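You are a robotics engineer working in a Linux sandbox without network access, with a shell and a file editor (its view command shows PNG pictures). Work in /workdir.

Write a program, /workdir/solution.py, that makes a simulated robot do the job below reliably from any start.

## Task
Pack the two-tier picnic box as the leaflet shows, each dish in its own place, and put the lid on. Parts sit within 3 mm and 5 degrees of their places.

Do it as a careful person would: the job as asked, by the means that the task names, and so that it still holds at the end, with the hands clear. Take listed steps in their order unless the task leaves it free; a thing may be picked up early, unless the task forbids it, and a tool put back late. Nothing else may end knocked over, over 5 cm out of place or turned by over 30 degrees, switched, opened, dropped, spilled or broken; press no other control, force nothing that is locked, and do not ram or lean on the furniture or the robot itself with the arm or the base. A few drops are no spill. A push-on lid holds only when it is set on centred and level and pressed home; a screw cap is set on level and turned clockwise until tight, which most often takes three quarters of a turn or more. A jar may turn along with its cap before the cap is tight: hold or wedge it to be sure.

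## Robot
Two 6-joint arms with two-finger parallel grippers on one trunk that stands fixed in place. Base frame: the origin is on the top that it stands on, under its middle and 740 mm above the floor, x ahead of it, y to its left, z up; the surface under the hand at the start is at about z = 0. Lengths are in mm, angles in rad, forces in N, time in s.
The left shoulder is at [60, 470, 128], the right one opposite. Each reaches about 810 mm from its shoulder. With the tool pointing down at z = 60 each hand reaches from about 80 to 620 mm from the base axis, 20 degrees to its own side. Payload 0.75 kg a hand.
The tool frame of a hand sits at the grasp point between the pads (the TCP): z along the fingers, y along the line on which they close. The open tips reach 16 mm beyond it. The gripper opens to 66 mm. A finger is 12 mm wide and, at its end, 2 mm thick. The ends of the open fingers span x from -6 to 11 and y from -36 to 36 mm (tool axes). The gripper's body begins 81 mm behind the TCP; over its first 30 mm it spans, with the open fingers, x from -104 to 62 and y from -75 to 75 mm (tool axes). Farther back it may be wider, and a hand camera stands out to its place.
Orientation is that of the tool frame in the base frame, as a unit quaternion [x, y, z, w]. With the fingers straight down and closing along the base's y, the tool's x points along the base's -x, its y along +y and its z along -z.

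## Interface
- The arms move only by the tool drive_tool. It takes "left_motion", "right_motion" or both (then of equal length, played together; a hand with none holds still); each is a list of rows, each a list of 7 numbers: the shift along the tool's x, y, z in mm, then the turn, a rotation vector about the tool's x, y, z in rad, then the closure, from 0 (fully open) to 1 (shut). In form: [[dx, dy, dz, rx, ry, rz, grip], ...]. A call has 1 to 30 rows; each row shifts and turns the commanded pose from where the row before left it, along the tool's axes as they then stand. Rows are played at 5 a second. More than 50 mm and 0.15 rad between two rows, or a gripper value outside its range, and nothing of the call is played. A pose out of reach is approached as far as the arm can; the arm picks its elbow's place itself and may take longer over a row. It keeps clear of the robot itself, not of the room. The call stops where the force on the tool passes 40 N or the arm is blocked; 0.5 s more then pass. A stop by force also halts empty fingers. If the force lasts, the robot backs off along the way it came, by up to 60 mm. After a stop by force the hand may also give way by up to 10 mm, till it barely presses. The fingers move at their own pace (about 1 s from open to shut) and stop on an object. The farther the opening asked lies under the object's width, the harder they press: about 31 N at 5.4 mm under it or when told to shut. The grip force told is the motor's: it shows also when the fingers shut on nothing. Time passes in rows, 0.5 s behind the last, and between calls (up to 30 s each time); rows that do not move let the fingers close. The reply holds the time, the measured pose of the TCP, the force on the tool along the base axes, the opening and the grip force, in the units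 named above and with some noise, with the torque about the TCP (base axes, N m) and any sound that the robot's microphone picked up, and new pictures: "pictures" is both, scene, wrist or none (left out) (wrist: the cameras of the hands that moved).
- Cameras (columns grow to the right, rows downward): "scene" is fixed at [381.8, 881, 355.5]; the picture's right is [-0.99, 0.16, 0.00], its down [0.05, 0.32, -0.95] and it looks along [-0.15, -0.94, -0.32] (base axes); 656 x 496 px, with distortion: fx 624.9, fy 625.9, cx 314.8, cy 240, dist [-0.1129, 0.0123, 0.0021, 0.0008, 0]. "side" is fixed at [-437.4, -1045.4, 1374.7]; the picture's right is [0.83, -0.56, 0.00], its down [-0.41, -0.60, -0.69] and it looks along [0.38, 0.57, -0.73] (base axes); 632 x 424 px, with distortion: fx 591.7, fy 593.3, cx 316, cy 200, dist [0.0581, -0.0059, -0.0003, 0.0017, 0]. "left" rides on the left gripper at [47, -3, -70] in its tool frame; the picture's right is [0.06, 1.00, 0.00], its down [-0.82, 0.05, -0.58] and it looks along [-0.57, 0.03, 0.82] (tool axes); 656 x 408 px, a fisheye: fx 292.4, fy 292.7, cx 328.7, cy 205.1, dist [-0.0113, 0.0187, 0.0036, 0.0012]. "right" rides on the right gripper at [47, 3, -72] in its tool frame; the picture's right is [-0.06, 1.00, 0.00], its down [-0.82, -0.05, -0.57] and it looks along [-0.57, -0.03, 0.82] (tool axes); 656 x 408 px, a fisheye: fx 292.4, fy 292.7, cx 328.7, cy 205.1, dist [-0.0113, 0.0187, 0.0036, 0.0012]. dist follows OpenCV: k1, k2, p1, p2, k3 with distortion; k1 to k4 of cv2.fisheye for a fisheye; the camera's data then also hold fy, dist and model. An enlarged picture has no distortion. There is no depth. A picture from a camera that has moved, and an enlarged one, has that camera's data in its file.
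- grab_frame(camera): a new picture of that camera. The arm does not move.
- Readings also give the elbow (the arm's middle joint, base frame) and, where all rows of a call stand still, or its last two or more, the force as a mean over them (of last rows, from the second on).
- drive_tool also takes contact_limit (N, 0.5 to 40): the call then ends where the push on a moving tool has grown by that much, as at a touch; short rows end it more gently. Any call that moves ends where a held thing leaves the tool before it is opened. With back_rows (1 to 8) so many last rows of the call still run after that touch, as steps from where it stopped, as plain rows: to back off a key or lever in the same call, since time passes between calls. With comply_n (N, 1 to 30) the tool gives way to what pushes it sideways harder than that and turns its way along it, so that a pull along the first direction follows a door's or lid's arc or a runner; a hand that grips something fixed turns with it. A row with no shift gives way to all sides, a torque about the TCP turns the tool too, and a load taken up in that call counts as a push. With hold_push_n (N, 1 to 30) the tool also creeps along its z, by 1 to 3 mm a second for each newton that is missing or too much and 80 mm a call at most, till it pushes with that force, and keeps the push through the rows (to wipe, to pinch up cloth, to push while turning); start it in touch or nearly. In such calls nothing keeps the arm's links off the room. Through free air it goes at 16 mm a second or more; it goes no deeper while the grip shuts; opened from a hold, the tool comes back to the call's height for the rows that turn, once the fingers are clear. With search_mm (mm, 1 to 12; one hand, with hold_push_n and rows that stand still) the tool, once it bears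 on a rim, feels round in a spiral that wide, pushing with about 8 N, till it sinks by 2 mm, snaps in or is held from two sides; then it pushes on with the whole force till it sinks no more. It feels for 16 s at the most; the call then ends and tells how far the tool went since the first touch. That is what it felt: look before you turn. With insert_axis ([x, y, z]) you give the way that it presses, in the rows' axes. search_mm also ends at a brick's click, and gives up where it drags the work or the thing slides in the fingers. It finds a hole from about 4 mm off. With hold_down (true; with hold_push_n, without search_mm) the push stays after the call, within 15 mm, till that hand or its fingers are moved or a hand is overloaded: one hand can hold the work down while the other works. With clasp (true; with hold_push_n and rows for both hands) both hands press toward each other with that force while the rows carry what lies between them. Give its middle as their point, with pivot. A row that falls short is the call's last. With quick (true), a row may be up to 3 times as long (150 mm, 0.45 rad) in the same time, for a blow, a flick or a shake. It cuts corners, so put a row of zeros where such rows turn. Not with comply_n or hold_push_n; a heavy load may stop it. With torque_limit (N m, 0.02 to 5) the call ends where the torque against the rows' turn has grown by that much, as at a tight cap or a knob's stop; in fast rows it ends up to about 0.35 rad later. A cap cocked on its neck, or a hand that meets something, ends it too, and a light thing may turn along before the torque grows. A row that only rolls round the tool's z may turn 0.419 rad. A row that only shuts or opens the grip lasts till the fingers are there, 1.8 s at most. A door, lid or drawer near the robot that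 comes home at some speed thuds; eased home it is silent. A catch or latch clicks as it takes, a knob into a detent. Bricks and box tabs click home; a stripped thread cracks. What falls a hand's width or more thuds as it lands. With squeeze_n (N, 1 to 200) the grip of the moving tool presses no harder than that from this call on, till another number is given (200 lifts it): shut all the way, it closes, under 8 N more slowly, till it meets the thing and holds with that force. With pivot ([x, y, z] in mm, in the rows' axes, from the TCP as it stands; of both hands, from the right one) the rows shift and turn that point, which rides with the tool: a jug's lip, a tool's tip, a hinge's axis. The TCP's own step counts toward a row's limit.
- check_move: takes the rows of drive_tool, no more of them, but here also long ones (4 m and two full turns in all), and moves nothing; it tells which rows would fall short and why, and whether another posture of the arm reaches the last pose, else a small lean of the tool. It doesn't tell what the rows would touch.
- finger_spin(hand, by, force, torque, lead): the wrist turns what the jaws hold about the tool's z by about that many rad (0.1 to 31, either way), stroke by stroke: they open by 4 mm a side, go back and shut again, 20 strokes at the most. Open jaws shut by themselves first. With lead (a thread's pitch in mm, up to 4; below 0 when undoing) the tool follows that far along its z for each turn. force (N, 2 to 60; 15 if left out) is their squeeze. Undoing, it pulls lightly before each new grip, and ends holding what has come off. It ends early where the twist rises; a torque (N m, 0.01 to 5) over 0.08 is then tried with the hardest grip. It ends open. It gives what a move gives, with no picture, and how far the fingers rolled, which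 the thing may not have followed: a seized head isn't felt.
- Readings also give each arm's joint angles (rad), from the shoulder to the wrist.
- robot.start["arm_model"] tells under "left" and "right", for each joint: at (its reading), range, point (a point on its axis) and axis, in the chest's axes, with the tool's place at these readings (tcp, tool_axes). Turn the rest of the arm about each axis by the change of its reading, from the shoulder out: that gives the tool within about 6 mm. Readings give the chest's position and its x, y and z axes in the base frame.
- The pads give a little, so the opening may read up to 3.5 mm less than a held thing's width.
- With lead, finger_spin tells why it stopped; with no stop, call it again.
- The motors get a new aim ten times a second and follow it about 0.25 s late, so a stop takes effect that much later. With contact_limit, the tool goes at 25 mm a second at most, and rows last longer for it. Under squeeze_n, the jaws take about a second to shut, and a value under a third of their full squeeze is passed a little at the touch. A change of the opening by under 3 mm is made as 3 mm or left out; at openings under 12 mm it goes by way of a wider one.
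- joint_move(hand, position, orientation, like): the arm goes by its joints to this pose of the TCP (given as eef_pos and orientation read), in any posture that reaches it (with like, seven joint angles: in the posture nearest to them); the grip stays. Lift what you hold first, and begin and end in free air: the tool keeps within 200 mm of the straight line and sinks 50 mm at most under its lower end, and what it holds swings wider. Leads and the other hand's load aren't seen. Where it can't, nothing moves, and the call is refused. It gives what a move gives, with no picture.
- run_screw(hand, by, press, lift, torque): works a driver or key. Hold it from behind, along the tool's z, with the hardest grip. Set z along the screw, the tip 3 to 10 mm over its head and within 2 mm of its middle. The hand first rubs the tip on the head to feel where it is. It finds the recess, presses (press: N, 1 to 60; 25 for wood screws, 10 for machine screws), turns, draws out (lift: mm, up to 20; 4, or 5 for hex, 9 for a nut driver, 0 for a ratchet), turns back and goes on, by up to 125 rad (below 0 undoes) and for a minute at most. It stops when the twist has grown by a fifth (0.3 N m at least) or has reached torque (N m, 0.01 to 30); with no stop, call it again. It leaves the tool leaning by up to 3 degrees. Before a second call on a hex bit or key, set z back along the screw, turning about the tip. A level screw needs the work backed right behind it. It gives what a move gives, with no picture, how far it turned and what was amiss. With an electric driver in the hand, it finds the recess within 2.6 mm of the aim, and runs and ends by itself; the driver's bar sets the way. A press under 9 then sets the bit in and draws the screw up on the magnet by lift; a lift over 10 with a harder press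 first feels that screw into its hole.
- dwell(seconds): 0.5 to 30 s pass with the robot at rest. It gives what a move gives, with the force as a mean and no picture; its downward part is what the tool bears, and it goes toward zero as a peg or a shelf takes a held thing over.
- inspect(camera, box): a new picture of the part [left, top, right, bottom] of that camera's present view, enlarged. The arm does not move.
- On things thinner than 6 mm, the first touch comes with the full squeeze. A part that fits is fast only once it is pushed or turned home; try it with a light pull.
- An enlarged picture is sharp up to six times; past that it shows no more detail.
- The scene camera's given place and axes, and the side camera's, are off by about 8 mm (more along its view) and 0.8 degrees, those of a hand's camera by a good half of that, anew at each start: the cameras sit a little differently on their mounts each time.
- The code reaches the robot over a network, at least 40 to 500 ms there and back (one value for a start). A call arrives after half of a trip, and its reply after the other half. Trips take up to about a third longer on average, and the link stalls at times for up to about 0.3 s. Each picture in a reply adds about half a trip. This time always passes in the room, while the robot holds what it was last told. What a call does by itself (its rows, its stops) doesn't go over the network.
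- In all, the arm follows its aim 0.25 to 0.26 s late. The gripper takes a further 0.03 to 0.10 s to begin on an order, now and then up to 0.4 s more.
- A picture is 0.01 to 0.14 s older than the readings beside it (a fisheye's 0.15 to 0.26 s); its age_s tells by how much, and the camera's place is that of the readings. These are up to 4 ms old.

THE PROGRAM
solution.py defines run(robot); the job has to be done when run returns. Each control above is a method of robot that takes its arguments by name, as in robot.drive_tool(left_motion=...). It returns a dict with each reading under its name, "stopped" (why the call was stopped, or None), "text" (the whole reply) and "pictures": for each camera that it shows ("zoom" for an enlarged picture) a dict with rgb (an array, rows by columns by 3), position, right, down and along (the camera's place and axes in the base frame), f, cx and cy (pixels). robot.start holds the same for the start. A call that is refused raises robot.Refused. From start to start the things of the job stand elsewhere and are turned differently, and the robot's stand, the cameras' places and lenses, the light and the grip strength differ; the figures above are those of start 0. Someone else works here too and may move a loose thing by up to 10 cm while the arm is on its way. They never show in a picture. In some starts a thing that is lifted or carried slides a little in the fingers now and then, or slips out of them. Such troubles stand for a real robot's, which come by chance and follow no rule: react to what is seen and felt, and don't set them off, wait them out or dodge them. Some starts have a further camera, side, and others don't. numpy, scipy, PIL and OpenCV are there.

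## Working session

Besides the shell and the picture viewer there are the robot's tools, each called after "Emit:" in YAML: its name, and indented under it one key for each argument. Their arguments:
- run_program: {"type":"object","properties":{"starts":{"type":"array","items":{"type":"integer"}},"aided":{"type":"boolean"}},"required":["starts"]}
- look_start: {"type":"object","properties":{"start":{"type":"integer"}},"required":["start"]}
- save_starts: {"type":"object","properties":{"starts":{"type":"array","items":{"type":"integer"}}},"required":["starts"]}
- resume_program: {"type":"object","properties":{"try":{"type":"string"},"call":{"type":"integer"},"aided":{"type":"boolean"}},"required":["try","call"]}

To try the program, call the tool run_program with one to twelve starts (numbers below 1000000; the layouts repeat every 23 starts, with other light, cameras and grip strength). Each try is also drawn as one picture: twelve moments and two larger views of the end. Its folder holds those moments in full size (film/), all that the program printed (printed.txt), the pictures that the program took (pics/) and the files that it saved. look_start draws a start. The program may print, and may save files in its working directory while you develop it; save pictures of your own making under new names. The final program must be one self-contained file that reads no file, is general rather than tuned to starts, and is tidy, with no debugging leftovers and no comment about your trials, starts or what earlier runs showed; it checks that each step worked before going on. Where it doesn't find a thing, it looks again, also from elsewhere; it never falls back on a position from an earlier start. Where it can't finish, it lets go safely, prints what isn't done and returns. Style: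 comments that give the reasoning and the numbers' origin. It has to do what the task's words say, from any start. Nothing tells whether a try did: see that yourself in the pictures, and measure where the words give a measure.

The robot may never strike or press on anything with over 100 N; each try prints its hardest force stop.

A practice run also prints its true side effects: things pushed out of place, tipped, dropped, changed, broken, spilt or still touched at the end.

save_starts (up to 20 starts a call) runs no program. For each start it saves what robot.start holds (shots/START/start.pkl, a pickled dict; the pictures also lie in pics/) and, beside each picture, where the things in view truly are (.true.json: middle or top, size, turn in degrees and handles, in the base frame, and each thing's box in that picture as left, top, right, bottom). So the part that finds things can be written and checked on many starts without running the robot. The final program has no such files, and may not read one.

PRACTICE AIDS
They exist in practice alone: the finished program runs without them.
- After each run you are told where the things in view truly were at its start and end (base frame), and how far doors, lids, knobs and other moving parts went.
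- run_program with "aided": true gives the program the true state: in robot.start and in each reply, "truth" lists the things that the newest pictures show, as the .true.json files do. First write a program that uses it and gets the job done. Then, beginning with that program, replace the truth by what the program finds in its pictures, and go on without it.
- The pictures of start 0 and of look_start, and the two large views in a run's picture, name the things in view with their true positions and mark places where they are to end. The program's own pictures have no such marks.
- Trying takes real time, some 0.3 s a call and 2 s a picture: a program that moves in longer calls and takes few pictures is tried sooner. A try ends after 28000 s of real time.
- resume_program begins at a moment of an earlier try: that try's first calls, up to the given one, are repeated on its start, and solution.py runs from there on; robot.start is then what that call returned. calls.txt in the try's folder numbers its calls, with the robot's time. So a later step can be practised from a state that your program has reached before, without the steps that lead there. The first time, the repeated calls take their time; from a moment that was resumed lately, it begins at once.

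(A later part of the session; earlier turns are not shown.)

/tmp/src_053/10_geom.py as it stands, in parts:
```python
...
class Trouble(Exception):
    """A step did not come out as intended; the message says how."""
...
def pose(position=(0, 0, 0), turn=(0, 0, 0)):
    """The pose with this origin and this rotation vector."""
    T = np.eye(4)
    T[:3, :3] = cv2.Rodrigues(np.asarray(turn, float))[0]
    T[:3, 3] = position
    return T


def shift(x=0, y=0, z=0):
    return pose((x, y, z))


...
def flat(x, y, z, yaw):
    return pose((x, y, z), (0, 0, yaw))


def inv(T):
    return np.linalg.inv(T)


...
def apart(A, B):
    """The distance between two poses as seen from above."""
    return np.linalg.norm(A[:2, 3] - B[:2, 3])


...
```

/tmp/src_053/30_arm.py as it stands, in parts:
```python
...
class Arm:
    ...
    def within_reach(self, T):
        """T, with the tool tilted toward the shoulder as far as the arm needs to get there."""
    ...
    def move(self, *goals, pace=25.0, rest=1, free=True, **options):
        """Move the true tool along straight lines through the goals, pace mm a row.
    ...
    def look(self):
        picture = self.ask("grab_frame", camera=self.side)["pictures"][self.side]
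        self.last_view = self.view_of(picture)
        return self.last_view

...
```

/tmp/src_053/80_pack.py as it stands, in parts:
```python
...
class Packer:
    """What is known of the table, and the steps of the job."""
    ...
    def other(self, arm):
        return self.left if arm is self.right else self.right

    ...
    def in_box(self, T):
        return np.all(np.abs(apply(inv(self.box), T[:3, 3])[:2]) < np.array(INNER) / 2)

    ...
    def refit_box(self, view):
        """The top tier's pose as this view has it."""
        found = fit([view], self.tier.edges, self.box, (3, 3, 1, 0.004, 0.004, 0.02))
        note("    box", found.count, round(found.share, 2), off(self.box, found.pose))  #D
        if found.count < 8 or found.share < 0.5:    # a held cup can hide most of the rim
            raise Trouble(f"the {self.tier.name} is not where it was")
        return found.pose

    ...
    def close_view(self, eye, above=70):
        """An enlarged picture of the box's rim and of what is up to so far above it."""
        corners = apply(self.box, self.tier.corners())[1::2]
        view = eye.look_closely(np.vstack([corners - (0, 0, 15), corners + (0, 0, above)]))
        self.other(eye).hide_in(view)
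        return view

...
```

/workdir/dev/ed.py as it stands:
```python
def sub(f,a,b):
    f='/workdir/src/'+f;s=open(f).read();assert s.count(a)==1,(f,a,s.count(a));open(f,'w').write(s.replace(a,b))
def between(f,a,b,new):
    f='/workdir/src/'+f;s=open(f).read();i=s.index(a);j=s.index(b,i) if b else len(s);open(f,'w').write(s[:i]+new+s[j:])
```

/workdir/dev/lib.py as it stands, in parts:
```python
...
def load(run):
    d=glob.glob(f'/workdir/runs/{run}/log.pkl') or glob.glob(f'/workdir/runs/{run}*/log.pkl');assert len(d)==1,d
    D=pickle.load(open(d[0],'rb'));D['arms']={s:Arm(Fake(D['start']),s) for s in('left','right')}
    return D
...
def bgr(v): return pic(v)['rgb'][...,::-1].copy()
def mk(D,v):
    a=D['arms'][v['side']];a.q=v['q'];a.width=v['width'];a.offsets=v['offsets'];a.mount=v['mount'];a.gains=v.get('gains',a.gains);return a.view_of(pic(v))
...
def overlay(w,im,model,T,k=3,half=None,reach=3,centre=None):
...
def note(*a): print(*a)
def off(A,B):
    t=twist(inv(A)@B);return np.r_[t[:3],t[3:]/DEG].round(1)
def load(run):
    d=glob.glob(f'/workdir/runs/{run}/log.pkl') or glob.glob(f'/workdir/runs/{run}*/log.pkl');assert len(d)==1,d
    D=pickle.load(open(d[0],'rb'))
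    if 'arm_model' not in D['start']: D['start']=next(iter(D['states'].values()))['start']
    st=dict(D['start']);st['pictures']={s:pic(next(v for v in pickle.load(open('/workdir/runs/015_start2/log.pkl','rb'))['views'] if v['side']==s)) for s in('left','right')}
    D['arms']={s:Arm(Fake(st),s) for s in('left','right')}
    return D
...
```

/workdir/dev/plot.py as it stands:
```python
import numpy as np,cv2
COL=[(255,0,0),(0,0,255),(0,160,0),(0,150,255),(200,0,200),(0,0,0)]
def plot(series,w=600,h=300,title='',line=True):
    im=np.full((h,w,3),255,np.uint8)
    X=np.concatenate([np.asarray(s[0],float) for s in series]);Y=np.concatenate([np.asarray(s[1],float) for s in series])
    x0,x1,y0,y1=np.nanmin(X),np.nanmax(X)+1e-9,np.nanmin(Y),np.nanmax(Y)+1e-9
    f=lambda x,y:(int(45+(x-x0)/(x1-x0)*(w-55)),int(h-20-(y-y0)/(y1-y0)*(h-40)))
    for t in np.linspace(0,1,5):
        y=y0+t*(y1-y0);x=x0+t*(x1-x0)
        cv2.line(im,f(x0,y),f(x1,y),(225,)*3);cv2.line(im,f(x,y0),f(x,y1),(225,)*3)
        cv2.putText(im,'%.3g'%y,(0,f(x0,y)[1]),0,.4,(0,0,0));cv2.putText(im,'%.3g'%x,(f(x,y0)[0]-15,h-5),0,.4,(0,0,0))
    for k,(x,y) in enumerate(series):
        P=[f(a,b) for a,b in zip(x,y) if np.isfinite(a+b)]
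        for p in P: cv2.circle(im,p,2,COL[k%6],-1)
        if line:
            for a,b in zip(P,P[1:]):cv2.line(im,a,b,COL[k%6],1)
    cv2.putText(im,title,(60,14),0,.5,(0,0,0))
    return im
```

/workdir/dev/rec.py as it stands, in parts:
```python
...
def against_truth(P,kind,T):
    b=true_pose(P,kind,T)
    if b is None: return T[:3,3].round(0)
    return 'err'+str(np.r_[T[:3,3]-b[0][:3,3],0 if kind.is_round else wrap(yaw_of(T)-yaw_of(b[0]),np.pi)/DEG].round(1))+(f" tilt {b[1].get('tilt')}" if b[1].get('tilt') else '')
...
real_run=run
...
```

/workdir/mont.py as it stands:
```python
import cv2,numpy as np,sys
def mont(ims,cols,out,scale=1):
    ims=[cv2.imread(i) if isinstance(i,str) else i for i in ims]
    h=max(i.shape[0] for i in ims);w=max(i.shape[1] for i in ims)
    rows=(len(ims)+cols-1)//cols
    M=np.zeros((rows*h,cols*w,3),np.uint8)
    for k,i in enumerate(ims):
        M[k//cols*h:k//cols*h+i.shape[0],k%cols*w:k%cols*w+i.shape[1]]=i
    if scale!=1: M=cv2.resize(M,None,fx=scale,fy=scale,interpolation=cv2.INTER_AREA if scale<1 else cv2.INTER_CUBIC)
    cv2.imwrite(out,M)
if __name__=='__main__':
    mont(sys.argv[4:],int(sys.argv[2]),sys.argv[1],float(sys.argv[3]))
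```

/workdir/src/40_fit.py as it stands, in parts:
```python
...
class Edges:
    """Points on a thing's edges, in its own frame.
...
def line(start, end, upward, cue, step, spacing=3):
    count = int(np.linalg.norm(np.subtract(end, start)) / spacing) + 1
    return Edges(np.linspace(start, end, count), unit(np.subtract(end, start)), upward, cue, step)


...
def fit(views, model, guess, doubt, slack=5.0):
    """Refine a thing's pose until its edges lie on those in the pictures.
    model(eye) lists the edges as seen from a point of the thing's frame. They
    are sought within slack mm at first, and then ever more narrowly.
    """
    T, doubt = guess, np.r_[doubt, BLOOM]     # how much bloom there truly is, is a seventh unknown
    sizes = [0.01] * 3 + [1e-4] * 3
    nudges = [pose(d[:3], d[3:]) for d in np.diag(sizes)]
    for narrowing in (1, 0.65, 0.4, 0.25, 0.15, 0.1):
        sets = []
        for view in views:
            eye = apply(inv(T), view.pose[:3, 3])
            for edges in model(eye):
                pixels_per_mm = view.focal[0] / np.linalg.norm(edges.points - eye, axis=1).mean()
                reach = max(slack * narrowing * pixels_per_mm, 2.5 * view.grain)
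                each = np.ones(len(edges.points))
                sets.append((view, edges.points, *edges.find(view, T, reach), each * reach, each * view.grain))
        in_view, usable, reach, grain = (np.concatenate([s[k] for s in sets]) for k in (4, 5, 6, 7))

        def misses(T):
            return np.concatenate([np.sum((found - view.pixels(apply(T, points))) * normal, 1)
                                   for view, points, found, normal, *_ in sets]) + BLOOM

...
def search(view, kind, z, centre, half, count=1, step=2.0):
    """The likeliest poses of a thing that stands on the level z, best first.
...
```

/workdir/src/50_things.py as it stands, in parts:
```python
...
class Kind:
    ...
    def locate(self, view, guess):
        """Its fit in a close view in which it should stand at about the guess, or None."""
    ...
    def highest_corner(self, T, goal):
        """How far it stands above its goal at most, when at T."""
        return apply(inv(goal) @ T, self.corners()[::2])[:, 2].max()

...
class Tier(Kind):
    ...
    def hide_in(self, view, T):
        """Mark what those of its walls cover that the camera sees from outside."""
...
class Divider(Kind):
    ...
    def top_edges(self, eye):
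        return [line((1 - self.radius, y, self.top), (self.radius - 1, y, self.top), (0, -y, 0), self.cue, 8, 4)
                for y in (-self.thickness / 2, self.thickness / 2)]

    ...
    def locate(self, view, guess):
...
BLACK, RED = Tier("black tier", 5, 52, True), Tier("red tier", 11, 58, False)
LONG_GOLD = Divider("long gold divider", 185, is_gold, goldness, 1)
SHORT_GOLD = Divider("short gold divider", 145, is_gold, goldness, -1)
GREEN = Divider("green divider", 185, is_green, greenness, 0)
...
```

```bash
cd /workdir && cat dev/ed.py && grep -n 'yellowness' src/*.py && sed -n 143,158p src/80_pack.py && cat > dev/t86.py <<'E'
import glob,re,collections,numpy as np,sys
S=collections.defaultdict(list)
for f in sorted(sum((glob.glob(f'runs/{p}*/notes.txt') for p in sys.argv[1:]),[])):
    kind=None
    for l in open(f):
        m=re.search(r'plan (.*?) [LR] ',l)
        if m: kind=m[1]
        m=re.search(r'\]\s+(sight|in hand|watch|seen|box from above|box|shifted|tilt) (\d+) ([\d.]+)',l)
        if m: S[(m[1],kind)].append((float(m[3]),int(m[2]),f.split('/')[1]))
for k in sorted(S,key=str):
    v=sorted(S[k]);print(k,len(v),'share',[x[0] for x in v[:4]],v[0][2],'median',v[len(v)//2][0],'count',sorted(x[1] for x in v)[:3])
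E
python3 dev/t86.py 050 051
```

```text
def sub(f,a,b):
    f='/workdir/src/'+f;s=open(f).read();assert s.count(a)==1,(f,a,s.count(a));open(f,'w').write(s.replace(a,b))
def between(f,a,b,new):
    f='/workdir/src/'+f;s=open(f).read();i=s.index(a);j=s.index(b,i) if b else len(s);open(f,'w').write(s[:i]+new+s[j:])
src/50_things.py:41:def yellowness(r, g, b):
src/50_things.py:231:        filling = (ramp(mean(yellowness, ring(0, 8)) - mean(yellowness, ring(11, 15)), 0, 40)
src/50_things.py:407:            edges += [Edges(*np.concatenate(petals, 1), yellowness, 15),
        return found.pose

    def sight(self, arm, kind, guess):
        """The pose of a thing that should be below the open hand, at about the guess."""
        view = arm.look()
        if self.in_box(guess) and not kind.is_cover:
            self.box = self.refit_box(view)
            self.tier.hide_in(view, self.box)
        found = kind.locate(view, guess)
        if found is None:
            raise Trouble("it is not where it was")
        note("    sight", found.count, round(found.share, 2), against_truth(self, kind, found.pose))  #D
        return found.pose

    def look_into_box(self, arm, aside):
        """A view of the box from above, in which it is found again even if someone has moved it."""
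('box from above', 'black bean cup') 8 share [0.99, 1.0, 1.0, 1.0] 050_start96 median 1.0 count [125, 127, 128]
('box from above', 'green bean cup') 12 share [0.98, 0.99, 0.99, 0.99] 050_start100 median 1.0 count [124, 127, 127]
('box from above', 'potato salad cup') 12 share [0.98, 1.0, 1.0, 1.0] 050_start94 median 1.0 count [123, 124, 125]
('box from above', 'red tier') 4 share [1.0, 1.0, 1.0, 1.0] 050_start89 median 1.0 count [131, 133, 137]
('box from above', 'rice barrel') 20 share [0.94, 0.94, 0.98, 0.99] 050_start89 median 1.0 count [247, 255, 257]
('box from above', 'sushi roll') 4 share [0.99, 1.0, 1.0, 1.0] 051_start111 median 1.0 count [252, 266, 298]
('box', 'black bean cup') 101 share [0.86, 0.88, 0.93, 0.94] 050_start98 median 1.0 count [42, 46, 46]
('box', 'carrot salad cup') 87 share [0.95, 0.96, 0.96, 0.97] 051_start111 median 1.0 count [15, 19, 20]
('box', 'green bean cup') 81 share [0.93, 0.96, 0.98, 0.98] 050_start93 median 1.0 count [50, 59, 59]
('box', 'green divider') 67 share [0.74, 0.74, 0.74, 0.75] 051_start103 median 0.97 count [127, 133, 135]
('box', 'lid') 23 share [0.92, 0.93, 0.95, 0.96] 050_start93 median 0.99 count [327, 328, 337]
('box', 'long gold divider') 66 share [0.68, 0.72, 0.72, 0.73] 050_start93 median 0.99 count [66, 69, 70]
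('box', 'potato salad cup') 88 share [0.96, 0.98, 0.98, 0.98] 050_start99 median 1.0 count [26, 29, 29]
('box', 'red tier') 22 share [0.95, 0.95, 0.95, 0.95] 050_start90 median 0.97 count [156, 156, 156]
('box', 'rice barrel') 385 share [0.84, 0.84, 0.85, 0.86] 051_start104 median 0.98 count [90, 93, 110]
('box', 'short gold divider') 67 share [0.85, 0.86, 0.86, 0.86] 050_start97 median 0.99 count [76, 81, 82]
('box', 'sushi roll') 412 share [0.82, 0.85, 0.86, 0.87] 050_start93 median 0.99 count [33, 41, 42]
('box', None) 22 share [0.91, 1.0, 1.0, 1.0] 050_start93 median 1.0 count [149, 164, 164]
('in hand', 'black bean cup') 33 share [0.69, 0.71, 0.71, 0.73] 051_start103 median 0.81 count [33, 34, 34]
('in hand', 'carrot salad cup') 27 share [0.79, 0.83, 0.85, 0.85] 051_start103 median 0.96 count [38, 40, 41]
('in hand', 'green bean cup') 27 share [0.67, 0.69, 0.73, 0.73] 050_start93 median 0.85 count [32, 33, 35]
('in hand', 'potato salad cup') 27 share [0.67, 0.71, 0.71, 0.73] 050_start96 median 0.81 count [32, 34, 34]
('in hand', 'rice barrel') 97 share [0.38, 0.4, 0.42, 0.42] 050_start90 median 0.48 count [20, 21, 22]
('in hand', 'sushi roll') 129 share [0.65, 0.65, 0.65, 0.67] 050_start94 median 0.81 count [31, 31, 31]
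('seen', 'green divider') 22 share [0.63, 0.71, 0.71, 0.72] 050_start93 median 0.8 count [127, 146, 158]
('seen', 'lid') 22 share [0.99, 0.99, 0.99, 0.99] 050_start92 median 1.0 count [288, 291, 292]
('seen', 'long gold divider') 22 share [0.54, 0.73, 0.75, 0.77] 050_start93 median 0.8 count [111, 153, 157]
('seen', 'red tier') 22 share [0.92, 0.93, 0.94, 0.94] 050_start97 median 0.97 count [328, 329, 330]
('seen', 'short gold divider') 22 share [0.45, 0.45, 0.49, 0.52] 050_start96 median 0.6 count [94, 94, 96]
('shifted', 'short gold divider') 139 share [0.98, 0.98, 0.99, 0.99] 051_start103 median 1.0 count [96, 96, 97]
('sight', 'black bean cup') 91 share [0.85, 0.85, 0.88, 0.88] 050_start100 median 0.96 count [41, 41, 42]
('sight', 'carrot salad cup') 82 share [0.85, 0.88, 0.9, 0.92] 051_start108 median 1.0 count [41, 42, 43]
('sight', 'green bean cup') 78 share [0.92, 0.94, 0.94, 0.96] 051_start101 median 1.0 count [44, 45, 45]
('sight', 'green divider') 22 share [0.97, 0.99, 0.99, 1.0] 051_start103 median 1.0 count [76, 80, 80]
('sight', 'lid') 22 share [0.83, 0.88, 0.92, 0.95] 050_start93 median 0.99 count [123, 126, 130]
('sight', 'long gold divider') 22 share [0.88, 0.94, 0.95, 0.95] 050_start96 median 0.98 count [74, 75, 79]
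('sight', 'potato salad cup') 84 share [0.71, 0.73, 0.73, 0.73] 050_start89 median 0.9 count [34, 35, 35]
('sight', 'red tier') 23 share [0.91, 0.92, 0.95, 0.96] 050_start91 median 1.0 count [101, 104, 111]
('sight', 'rice barrel') 363 share [0.57, 0.59, 0.62, 0.64] 050_start90 median 0.85 count [32, 33, 35]
('sight', 'short gold divider') 22 share [0.93, 0.96, 0.97, 0.97] 050_start96 median 1.0 count [67, 69, 69]
('sight', 'sushi roll') 371 share [0.69, 0.73, 0.79, 0.83] 051_start109 median 1.0 count [33, 35, 38]
('tilt', 'rice barrel') 80 share [0.85, 0.86, 0.92, 0.92] 050_start90 median 0.95 count [62, 63, 67]
('watch', 'green divider') 69 share [0.91, 0.91, 0.92, 0.92] 050_start97 median 0.99 count [95, 95, 95]
('watch', 'lid') 76 share [0.74, 0.75, 0.75, 0.76] 050_start92 median 0.91 count [183, 184, 186]
('watch', 'long gold divider') 66 share [0.83, 0.86, 0.88, 0.89] 050_start93 median 0.96 count [85, 92, 92]
('watch', 'red tier') 69 share [0.8, 0.82, 0.84, 0.84] 050_start89 median 0.93 count [236, 237, 244]
('watch', 'short gold divider') 69 share [0.8, 0.8, 0.8, 0.8] 050_start100 median 0.89 count [47, 48, 48]
```

```bash
cd /workdir && python3 - <<'E'
import sys;sys.path.insert(0,'dev')
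from ed import sub
sub('50_things.py','Edges(*np.concatenate(petals, 1), yellowness, 15)','Edges(*np.concatenate(petals, 1), brightness, 15)')
E
sed -n 616,640p src/80_pack.py; grep -h -B1 'seen 9[0-9] 0.4\|seen 111' runs/05[01]*/notes.txt; grep -l 'seen 9[0-9] 0.4\|seen 111' runs/05[01]*/notes.txt
cat > dev/t87.py <<'E'
from lib import *
import re,sys
ims=[];rows=[]
for run in sorted(glob.glob('runs/05[01]_start*')):
    if '110' in run: continue
    D=load(run[5:])
    for l in open(run+'/notes.txt'):
        m=re.match(r'\[\d+,v(\d+)\]\s+seen (\d+) ([\d.]+)',l)
        if not m: continue
        i=int(m[1]);v1,v0=D['views'][i],D['views'][i-1];kind={k.name:k for k in(LONG_GOLD,SHORT_GOLD,GREEN)}.get(v1['tag'])
        if kind is None: continue
        tier=RED if kind is GREEN else BLACK
        out=[]
        for hide in (0,1):
            w0=mk(D,v0);w1=mk(D,v1);D['arms'][v1['side']].hide_in(w0)
            rf=lambda w,b:fit([w],tier.edges,b,(3,3,1,.004,.004,.02)).pose
            box=rf(w0,v0['box']);w1.pose=box@inv(rf(w1,box))@w1.pose
            if hide:
                for w in(w0,w1): tier.hide_in(w,box)
            g=box@flat(0,0,tier.floor,np.pi/2*(kind is SHORT_GOLD))
            f=fit([w0,w1],kind.edges,g,(0.05,3,4,.02,.04,.02));out+=[f.count,round(f.share,2),round(kind.highest_corner(f.pose,g),1)]
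            if hide and float(m[3])<0.5 and len(ims)<4: ims+=[cv2.resize(overlay(w,bgr(v),kind.edges,f.pose,2),(820,540)) for w,v in((w0,v0),(w1,v1))]
        rows.append((kind.name,run[5:],*map(float,out)))
for k in(LONG_GOLD,SHORT_GOLD,GREEN):
    A=np.array([r[2:] for r in rows if r[0]==k.name]);print(k.name,'min',A.min(0),'median',np.median(A,0),'max',A.max(0))
mont(ims,2,'v/a.png')
E
python3 dev/t87.py
```

```text
        return False

    def set_part(self, arm, kind, plan):
        """Seat the held divider, tier or lid; returns where it is seen to lie."""
        place = inv(self.box) @ plan.goal
        enter = self.enter_cover if kind.is_cover else self.enter_divider
        if not any(enter(arm, kind, place) for _ in range(5)):
            raise Trouble("it does not go home")
        guess = arm.tool @ arm.held
        self.let_go(arm, kind.width + 10, 60)
        views, doubt = [self.close_view(self.other(arm))], kind.play
        if not kind.is_cover:
            # From the side alone its height cannot be told from its distance, so both
            # cameras look. Lengthwise the walls leave it no choice.
            views.append(arm.look())
            self.box = self.refit_box(views[0])
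            views[1].pose = self.box @ inv(self.refit_box(views[1])) @ views[1].pose
            guess, doubt = self.box @ place, (0.05, 3, 4, 0.02, 0.04, 0.02)
        found = fit(views, kind.edges, guess, doubt)
        note("    seen", found.count, round(found.share, 2), off(self.box @ place, found.pose), against_truth(self, kind, found.pose))  #D
        if found.count < 30 or found.share < 0.4:
            raise Trouble("it is not where it was put")
        return found.pose

    # -- the job --------------------------------------------------------------------
[106,v36]     box 105 0.98 [ 0.1 -0.6 -0.1 -0.1  0.1 -0. ]
[106,v36]     seen 98 0.45 [ 0.   0.6  0.2  0.8  0.5 -0.3] err[ 0.1  1.   0.3 -0.2]
--
[76,v27]     box 74 1.0 [ 0.2 -0.9  0.2 -0.1  0.1 -0.2]
[76,v27]     seen 111 0.54 [ 0.  -0.1 -1.4 -0.4  2.5  0.1] err[ 0.5  0.5 -1.4  0.2]
--
[119,v39]     box 82 1.0 [-0.2 -1.2  0.2 -0.3  0.2 -0. ]
[119,v39]     seen 94 0.49 [-0.  -1.2 -0.  -1.4  0.7 -0.7] err[ 1.3 -1.8  0.  -0.7]
--
[110,v36]     box 102 0.95 [-0.8 -1.2 -0.6 -0.   0.1 -0.1]
[110,v36]     seen 97 0.45 [ 0.  -0.9  0.3 -0.9  0.5  0.2] err[ 0.  -0.6  0.6  0.2]
--
[122,v41]     box 111 1.0 [-0.  -0.5  0.3 -0.1  0.1 -0. ]
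[122,v41]     seen 111 0.6 [-0.  -0.9  0.5 -0.6  0.2 -0.1] err[-0.  -1.4  0.6 -0.3]
runs/050_start89/notes.txt
runs/050_start93/notes.txt
runs/050_start96/notes.txt
runs/051_start104/notes.txt
long gold divider min [111.     0.54   0.2  111.     0.63   0.2 ] median [174.5    0.8    0.85 174.5    0.91   0.9 ] max [189.     0.82   2.7  189.     0.93   2.7 ]
short gold divider min [94.    0.45  0.   94.    0.52  0.  ] median [122.     0.58   0.6  122.     0.69   0.6 ] max [154.     0.66   1.9  154.     0.76   2.  ]
green divider min [127.     0.63   0.2  125.     0.71   0.1 ] median [177.5    0.8    0.9  175.5    0.91   0.9 ] max [193.     0.85   1.3  191.     0.95   1.4 ]
```

View /workdir/v/a.png

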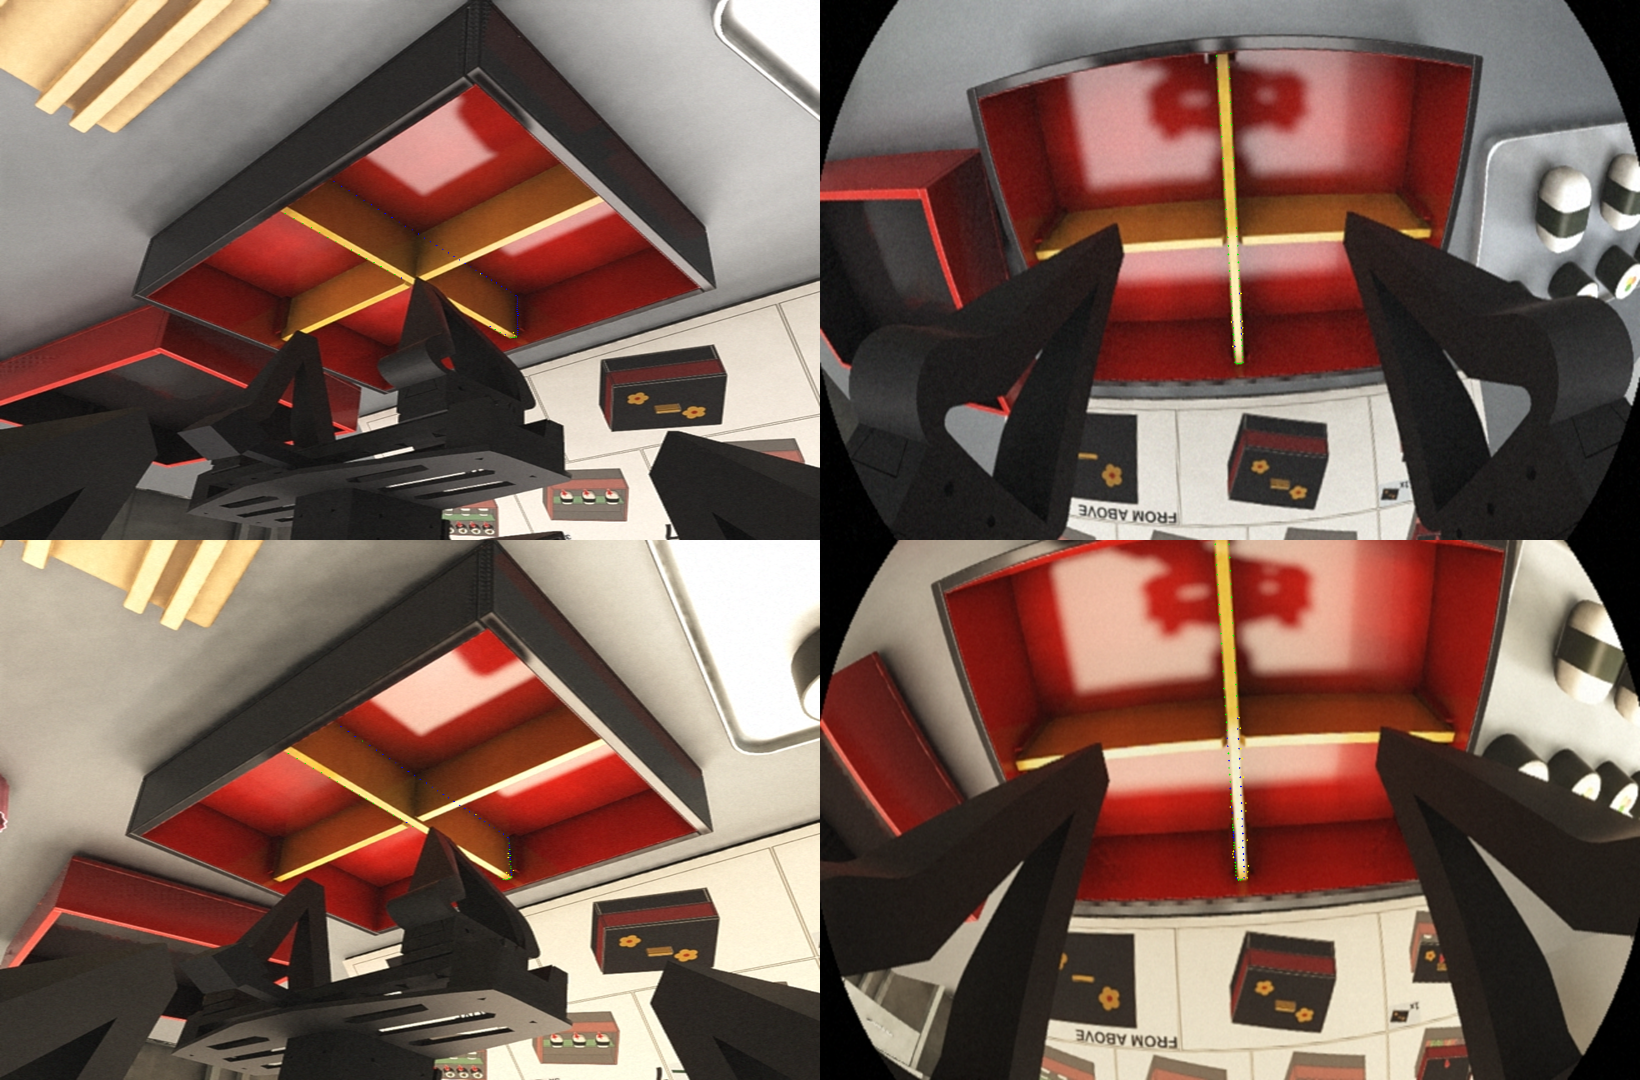

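```bash
cd /workdir && cat > dev/t88.py <<'E'
from lib import *
import re,sys
rows=[]
for run in sorted(glob.glob('runs/05[01]_start*')+glob.glob('runs/04[4-9]_start*')):
    if '110' in run or not glob.glob(run+'/log.pkl') or not glob.glob(run+'/notes.txt'): continue
    D=load(run[5:])
    for l in open(run+'/notes.txt'):
        m=re.match(r'\[\d+,v(\d+)\]\s+seen (\d+) ([\d.]+)',l)
        if not m: continue
        i=int(m[1]);v1,v0=D['views'][i],D['views'][i-1];kind={k.name:k for k in(LONG_GOLD,SHORT_GOLD,GREEN)}.get(v1['tag'])
        if kind is None: continue
        tier=RED if kind is GREEN else BLACK
        w0=mk(D,v0);w1=mk(D,v1);D['arms'][v1['side']].hide_in(w0)
        rf=lambda w,b:fit([w],tier.edges,b,(3,3,1,.004,.004,.02)).pose
        box=rf(w0,v0['box']);w1.pose=box@inv(rf(w1,box))@w1.pose
        for w in(w0,w1): tier.hide_in(w,box)
        g=box@flat(0,0,tier.floor,np.pi/2*(kind is SHORT_GOLD));out=[]
        for model,doubt in((kind.edges,(0.05,3,4,.02,.04,.02)),(kind.top_edges,(0.05,3,4,.002,.04,.02))):
            f=fit([w0,w1],model,g,doubt);out+=[f.count,round(f.share,2),round(kind.highest_corner(f.pose,g),1)]
            # would it notice a divider 4 mm too high, or with one end 6 mm high?
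            for E in(shift(z=-4),shift(z=-3)@pose(turn=(0,6/kind.length,0))):
                h=g@E;f=fit([w0,w1],model,h,doubt);out.append(kind.highest_corner(f.pose,h))
        rows.append((kind.name,run[5:],*map(float,out)))
for k in(LONG_GOLD,SHORT_GOLD,GREEN):
    A=np.array([r[2:] for r in rows if r[0]==k.name]);print(k.name,len(A),'\n min',A.min(0),'\n med',np.median(A,0),'\n max',A.max(0))
E
python3 dev/t88.py
```

```text
long gold divider 45 
 min [111.     0.63   0.2    4.24   5.04 118.     0.75   0.6    4.55   6.54] 
 med [180.     0.91   0.8    4.8    6.47 142.     0.9    1.1    5.09   7.03] 
 max [193.     0.96   2.7    6.61   8.52 164.     0.98   4.7    8.64  10.54]
short gold divider 46 
 min [94.    0.52 -0.1   3.83  3.44 86.    0.74  0.5   4.46  5.61] 
 med [124.     0.67   0.6    4.6    5.57 117.5    0.98   0.7    4.7    6.37] 
 max [154.     0.76   2.     5.88   6.53 142.     1.     1.     4.96   6.76]
green divider 33 
 min [125.     0.71   0.1    4.13   2.3  141.     0.92   0.1    4.08   5.57] 
 med [181.     0.91   0.8    4.84   5.56 155.     1.     1.1    5.06   5.91] 
 max [191.     0.96   1.4    5.34   7.1  179.     1.     1.4    5.38   7.34]
```

```bash
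cd /workdir && cat > dev/t89.py <<'E'
from lib import *
import re,sys
ims=[]
for run in sorted(glob.glob('runs/05[01]_start*')+glob.glob('runs/04[4-9]_start*')):
    if '110' in run or not glob.glob(run+'/log.pkl') or not glob.glob(run+'/notes.txt'): continue
    D=load(run[5:])
    for l in open(run+'/notes.txt'):
        m=re.match(r'\[\d+,v(\d+)\]\s+seen (\d+) ([\d.]+)',l)
        if not m: continue
        i=int(m[1]);v1,v0=D['views'][i],D['views'][i-1];kind={k.name:k for k in(LONG_GOLD,)}.get(v1['tag'])
        if kind is None: continue
        tier=BLACK
        w0=mk(D,v0);w1=mk(D,v1);D['arms'][v1['side']].hide_in(w0)
        rf=lambda w,b:fit([w],tier.edges,b,(3,3,1,.004,.004,.02)).pose
        box=rf(w0,v0['box']);w1.pose=box@inv(rf(w1,box))@w1.pose
        for w in(w0,w1): tier.hide_in(w,box)
        g=box@flat(0,0,tier.floor,0)
        f=fit([w0,w1],kind.top_edges,g,(0.05,3,4,.002,.04,.02));h=kind.highest_corner(f.pose,g)
        if h>1.5:
            print(run,round(h,1),f.count,f.share,off(g,f.pose))
            if h>2.2 and len(ims)<4: ims+=[overlay(w,bgr(v),kind.top_edges,f.pose,2) for w,v in((w0,v0),(w1,v1))]
mont(ims,2,'v/a.png',0.7)
E
python3 dev/t89.py
```

```text
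runs/050_start93 3.5 125 0.8278145695364238 [-0.  -0.2 -0.4 -0.  -2.4  0.1]
runs/050_start96 4.7 118 0.7515923566878981 [ 0.   0.2 -0.5 -0.  -3.2 -0.1]
runs/051_start103 4.0 118 0.7515923566878981 [ 0.  -0.4 -1.2 -0.  -3.2 -0.1]
runs/051_start104 3.8 127 0.7987421383647799 [ 0.  -0.1 -0.2 -0.  -2.5  0.2]
```

View /workdir/v/a.png

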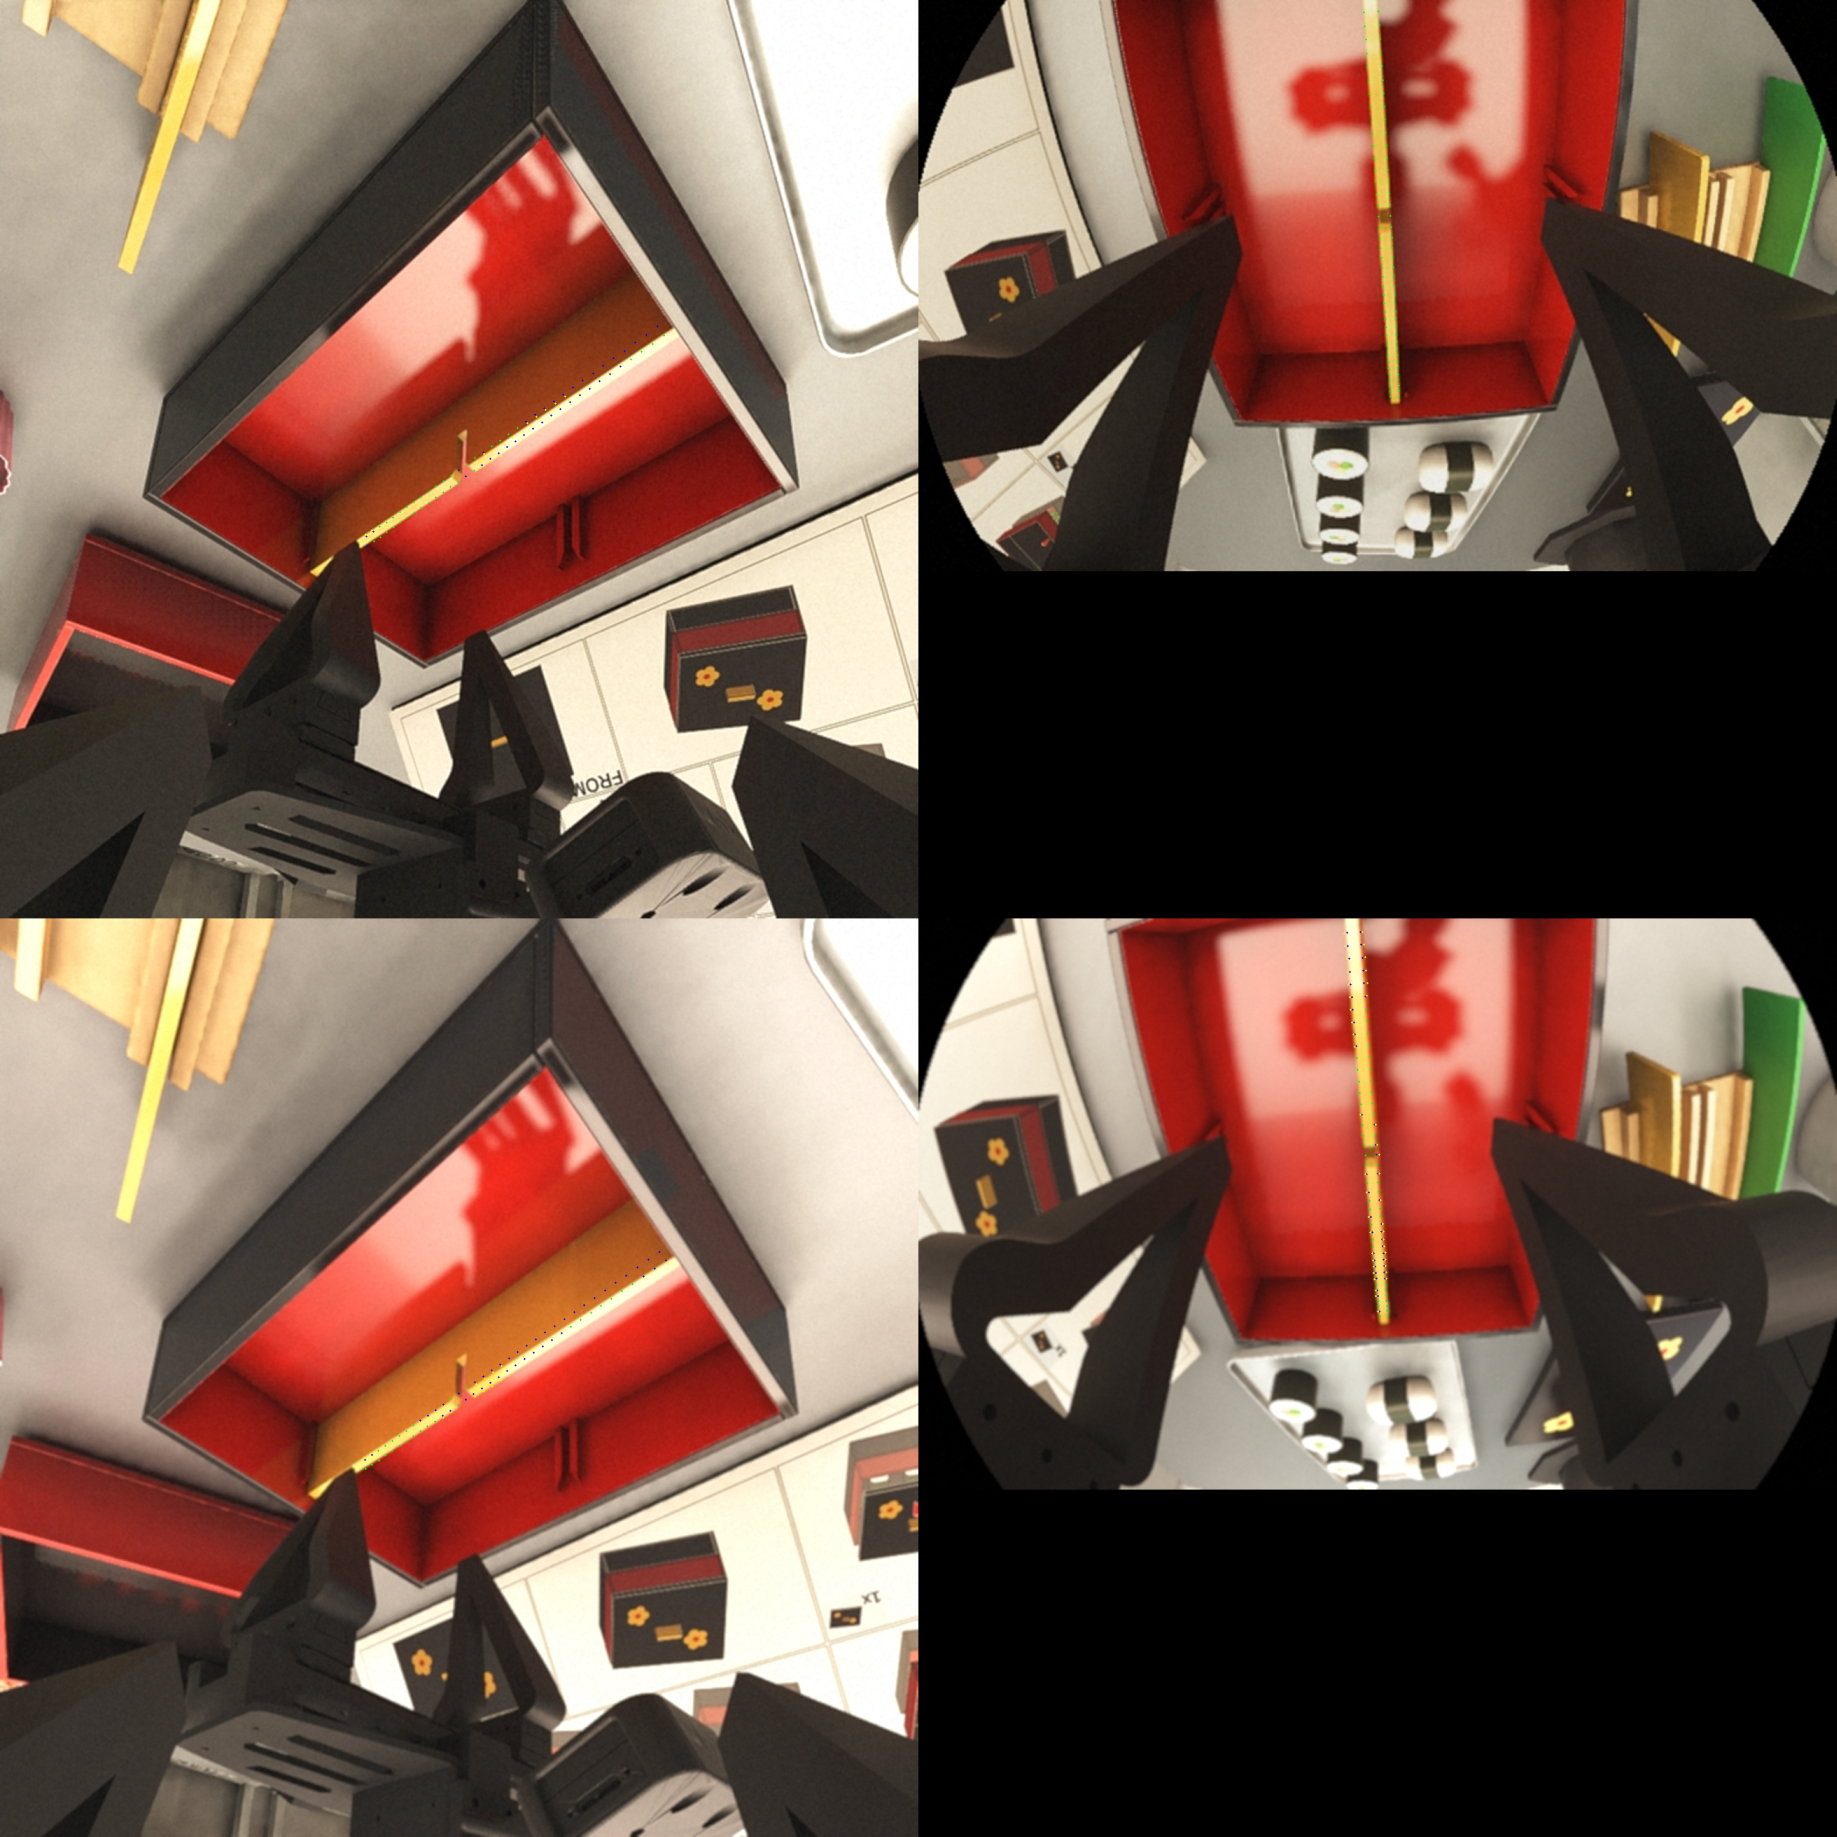

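```bash
cd /workdir && cat > dev/t88.py <<'E'
from lib import *
import re,sys
rows=[]
def lightness(r,g,b): return g
def mix(r,g,b): return g-b/2
def tops(kind,cue):
    def m(eye):
        E=kind.top_edges(eye)
        for e in E: e.cue=cue
        return E
    return m
for run in sorted(glob.glob('runs/05[01]_start*')+glob.glob('runs/04[0-9]_start*')):
    if '110' in run or not glob.glob(run+'/log.pkl') or not glob.glob(run+'/notes.txt'): continue
    D=load(run[5:])
    for l in open(run+'/notes.txt'):
        m=re.match(r'\[\d+,v(\d+)\]\s+seen (\d+) ([\d.]+)',l)
        if not m: continue
        i=int(m[1]);v1,v0=D['views'][i],D['views'][i-1];kind={k.name:k for k in(LONG_GOLD,SHORT_GOLD,GREEN)}.get(v1['tag'])
        if kind is None or v1['picture'].get('model')!='fisheye' or v0.get('box') is None: continue
        tier=RED if kind is GREEN else BLACK
        w0=mk(D,v0);w1=mk(D,v1);D['arms'][v1['side']].hide_in(w0)
        rf=lambda w,b:fit([w],tier.edges,b,(3,3,1,.004,.004,.02)).pose
        box=rf(w0,v0['box']);w1.pose=box@inv(rf(w1,box))@w1.pose
        for w in(w0,w1): tier.hide_in(w,box)
        g=box@flat(0,0,tier.floor,np.pi/2*(kind is SHORT_GOLD));out=[]
        doubt=(0.05,3,4,.002,.04,.02)
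        for model in(tops(kind,lightness),tops(kind,mix),tops(kind,brightness)):
            f=fit([w0,w1],model,g,doubt);out+=[f.count,round(f.share,2),round(kind.highest_corner(f.pose,g),1)]
            for E in(shift(z=-4),shift(z=-3)@pose(turn=(0,6/kind.length,0))):
                h=g@E;f=fit([w0,w1],model,h,doubt);out.append(kind.highest_corner(f.pose,h))
        rows.append((kind.name,run[5:],*map(float,out)))
for k in(LONG_GOLD,SHORT_GOLD,GREEN):
    A=np.array([r[2:] for r in rows if r[0]==k.name]);print(k.name,len(A),'\n min',A.min(0),'\n med',np.median(A,0),'\n max',A.max(0))
E
python3 dev/t88.py
```

```text
long gold divider 45 
 min [145.     0.95   0.6    4.61   6.26 145.     0.96   0.6    4.62   6.23 144.     0.95   0.6    4.63   6.26] 
 med [154.     0.98   0.9    4.89   6.57 154.     0.98   0.9    4.88   6.59 154.     0.97   0.9    4.87   6.58] 
 max [168.     0.99   1.4    5.36   6.79 169.     0.99   1.4    5.41   6.81 168.     0.99   1.4    5.38   6.82]
short gold divider 46 
 min [103.     0.98   0.4    4.44   5.78 103.     0.98   0.4    4.44   5.77 103.     0.96   0.4    4.43   5.77] 
 med [121.     1.     0.6    4.61   6.22 121.     1.     0.6    4.62   6.22 121.     1.     0.6    4.63   6.23] 
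 max [142.     1.     0.9    4.87   6.55 142.     1.     0.9    4.89   6.55 142.     1.     0.9    4.9    6.54]
green divider 33 
 min [148.     0.98   0.3    4.31   5.51 148.     0.99   0.3    4.32   5.5  130.     0.84   0.3    4.31   5.45] 
 med [156.     1.     1.2    5.21   5.8  157.     1.     1.2    5.23   5.76 146.     0.94   1.2    5.22   5.76] 
 max [179.     1.     1.8    5.75   7.26 180.     1.     1.7    5.68   7.27 176.     1.     1.7    5.67   7.28]
```

```bash
cd /workdir && diff -r src /tmp/src_053; grep -n 'def darkness' -B6 -A8 src/50_things.py; grep -n 'top_edges' src/*.py
```

```text
diff -r src/50_things.py /tmp/src_053/50_things.py
407c407
<             edges += [Edges(*np.concatenate(petals, 1), brightness, 15),
---
>             edges += [Edges(*np.concatenate(petals, 1), yellowness, 15),
43-
44-
45-def brightness(r, g, b):
46-    return (r + g) / 2
47-
48-
49:def darkness(r, g, b):
50-    return -g
51-
52-
53-def blackness(r, g, b):
54-    return -r
55-
56-
57-is_orange, is_gold = shade(19, 34, 0.35), shade(40, 62, 0.12)
src/50_things.py:323:    def top_edges(self, eye):
src/50_things.py:334:                     for model in (self.edges, self.top_edges)), key=lambda found: found.share)
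```

```bash
cd /workdir && python3 - <<'E'
import sys;sys.path.insert(0,'dev')
from ed import sub,between
sub('50_things.py','''def darkness(r, g, b):''','''def lightness(r, g, b):
    return g


def darkness(r, g, b):''')
sub('50_things.py','''    def top_edges(self, eye):
        return [line((1 - self.radius, y, self.top), (self.radius - 1, y, self.top), (0, -y, 0), self.cue, 8, 4)
                for y in (-self.thickness / 2, self.thickness / 2)]
''','''    def top_edges(self, eye, cue=None):
        return [line((1 - self.radius, y, self.top), (self.radius - 1, y, self.top), (0, -y, 0), cue or self.cue, 8, 4)
                for y in (-self.thickness / 2, self.thickness / 2)]

    def seated_edges(self, eye):
        # In the box its foot is lost in shadow, and glare may bleach its top. That is still lighter than lacquer.
        return self.top_edges(eye, lightness)
''')
between('80_pack.py','    def sight(self, arm, kind, guess):','    def look_into_box','''    def glance(self, arm, kind, guess):
        """The fit of a thing at about the guess in a new picture of this hand, or None."""
        view = arm.look()
        if self.in_box(guess) and not kind.is_cover:
            self.box = self.refit_box(view)
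            self.tier.hide_in(view, self.box)
        return kind.locate(view, guess)

    def sight(self, arm, kind, guess):
        """The pose of a thing that should be below the open hand, at about the guess."""
        found = self.glance(arm, kind, guess)
        if found is None:
            # Glare may hide it. Seen from a step up and back, that falls elsewhere.
            here, above = arm.tool, arm.within_reach(shift(z=40) @ arm.tool)
            arm.move(above, arm.within_reach(above @ shift(x=30)), rest=2)
            found = self.glance(arm, kind, guess)
            if found is None:
                raise Trouble("it is not where it was")
            arm.move(above, here)
        note("    sight", found.count, round(found.share, 2), against_truth(self, kind, found.pose))  #D
        return found.pose

''')
sub('80_pack.py','''        views, doubt = [self.close_view(self.other(arm))], kind.play
''','''        views, model, doubt = [self.close_view(self.other(arm))], kind.edges, kind.play
''')
sub('80_pack.py','''            guess, doubt = self.box @ place, (0.05, 3, 4, 0.02, 0.04, 0.02)
        found = fit(views, kind.edges, guess, doubt)
''','''            for view in views:
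                self.tier.hide_in(view, self.box)
            model, guess, doubt = kind.seated_edges, self.box @ place, (0.05, 3, 4, 0.002, 0.04, 0.02)
        found = fit(views, model, guess, doubt)
''')
sub('80_pack.py','''        if found.count < 30 or found.share < 0.4:
            raise Trouble("it is not where it was put")''','''        # Seen from above, a divider that stands far too high still matches; that is up to 0.7 of the points.
        if found.count < 30 or found.share < 0.75:
            raise Trouble("it is not where it was put")''')
E
cat > dev/t90.py <<'E'
from lib import *
import re,sys
rows=[]
for run in sorted(glob.glob('runs/05[01]_start*')):
    if '110' in run: continue
    D=load(run[5:])
    for l in open(run+'/notes.txt'):
        m=re.match(r'\[\d+,v(\d+)\]\s+seen (\d+) ([\d.]+)',l)
        if not m: continue
        i=int(m[1]);v1,v0=D['views'][i],D['views'][i-1];kind={k.name:k for k in(LONG_GOLD,SHORT_GOLD,GREEN)}.get(v1['tag'])
        if kind is None: continue
        tier=RED if kind is GREEN else BLACK
        w0=mk(D,v0);w1=mk(D,v1);D['arms'][v1['side']].hide_in(w0)
        rf=lambda w,b:fit([w],tier.edges,b,(3,3,1,.004,.004,.02)).pose
        box=rf(w0,v0['box']);w1.pose=box@inv(rf(w1,box))@w1.pose
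        for w in(w0,w1): tier.hide_in(w,box)
        g=box@flat(0,0,tier.floor,np.pi/2*(kind is SHORT_GOLD));out=[]
        for E in(np.eye(4),shift(z=-7),shift(z=-12),shift(z=-19),shift(z=-8)@pose(turn=(0,16/kind.length,0)),shift(z=-8)@pose(turn=(0,-16/kind.length,0)),shift(y=12)):
            h=g@E;f=fit([w0,w1],kind.seated_edges,h,(0.05,3,4,.002,.04,.02))
            home=apart(f.pose,h)<4 and kind.highest_corner(f.pose,h)<3
            out.append(f.share if home else 0)
        rows.append((kind.name,*map(float,out)))
for k in(LONG_GOLD,SHORT_GOLD,GREEN):
    A=np.array([r[1:] for r in rows if r[0]==k.name]);print(k.name,len(A),'\n min',A.min(0),'\n max',A.max(0))
E
python3 dev/t90.py
```

```text
long gold divider 22 
 min [0.97 0.   0.   0.   0.   0.   0.  ] 
 max [0.99 0.   0.55 0.55 0.   0.   0.22]
short gold divider 22 
 min [0.98 0.   0.   0.   0.   0.   0.  ] 
 max [1.   0.   0.65 0.58 0.   0.71 0.06]
green divider 22 
 min [0.98 0.   0.   0.   0.   0.   0.  ] 
 max [1.   0.   0.55 0.54 0.   0.   0.25]
```

```bash
cd /workdir && python3 - <<'E'
import sys;sys.path.insert(0,'dev')
from ed import sub
sub('80_pack.py','found.count < 30 or found.share < 0.75:\n            raise Trouble("it is not where it was put")','found.count < 30 or found.share < 0.8:\n            raise Trouble("it is not where it was put")')
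E
cat > dev/e38.py <<'E'
_glance=Packer.glance
FLIP=[0]
def _g(self,arm,kind,guess):
    FLIP[0]^=1
    if FLIP[0]: return None
    f=_glance(self,arm,kind,guess)
    if f is None: note('SECOND LOOK FAILED',kind.name)
    return f
Packer.glance=_g
def body(robot): real_run(robot)
E
./build.sh dev/rec.py dev/e38.py
```

```text
2150 solution.py
```

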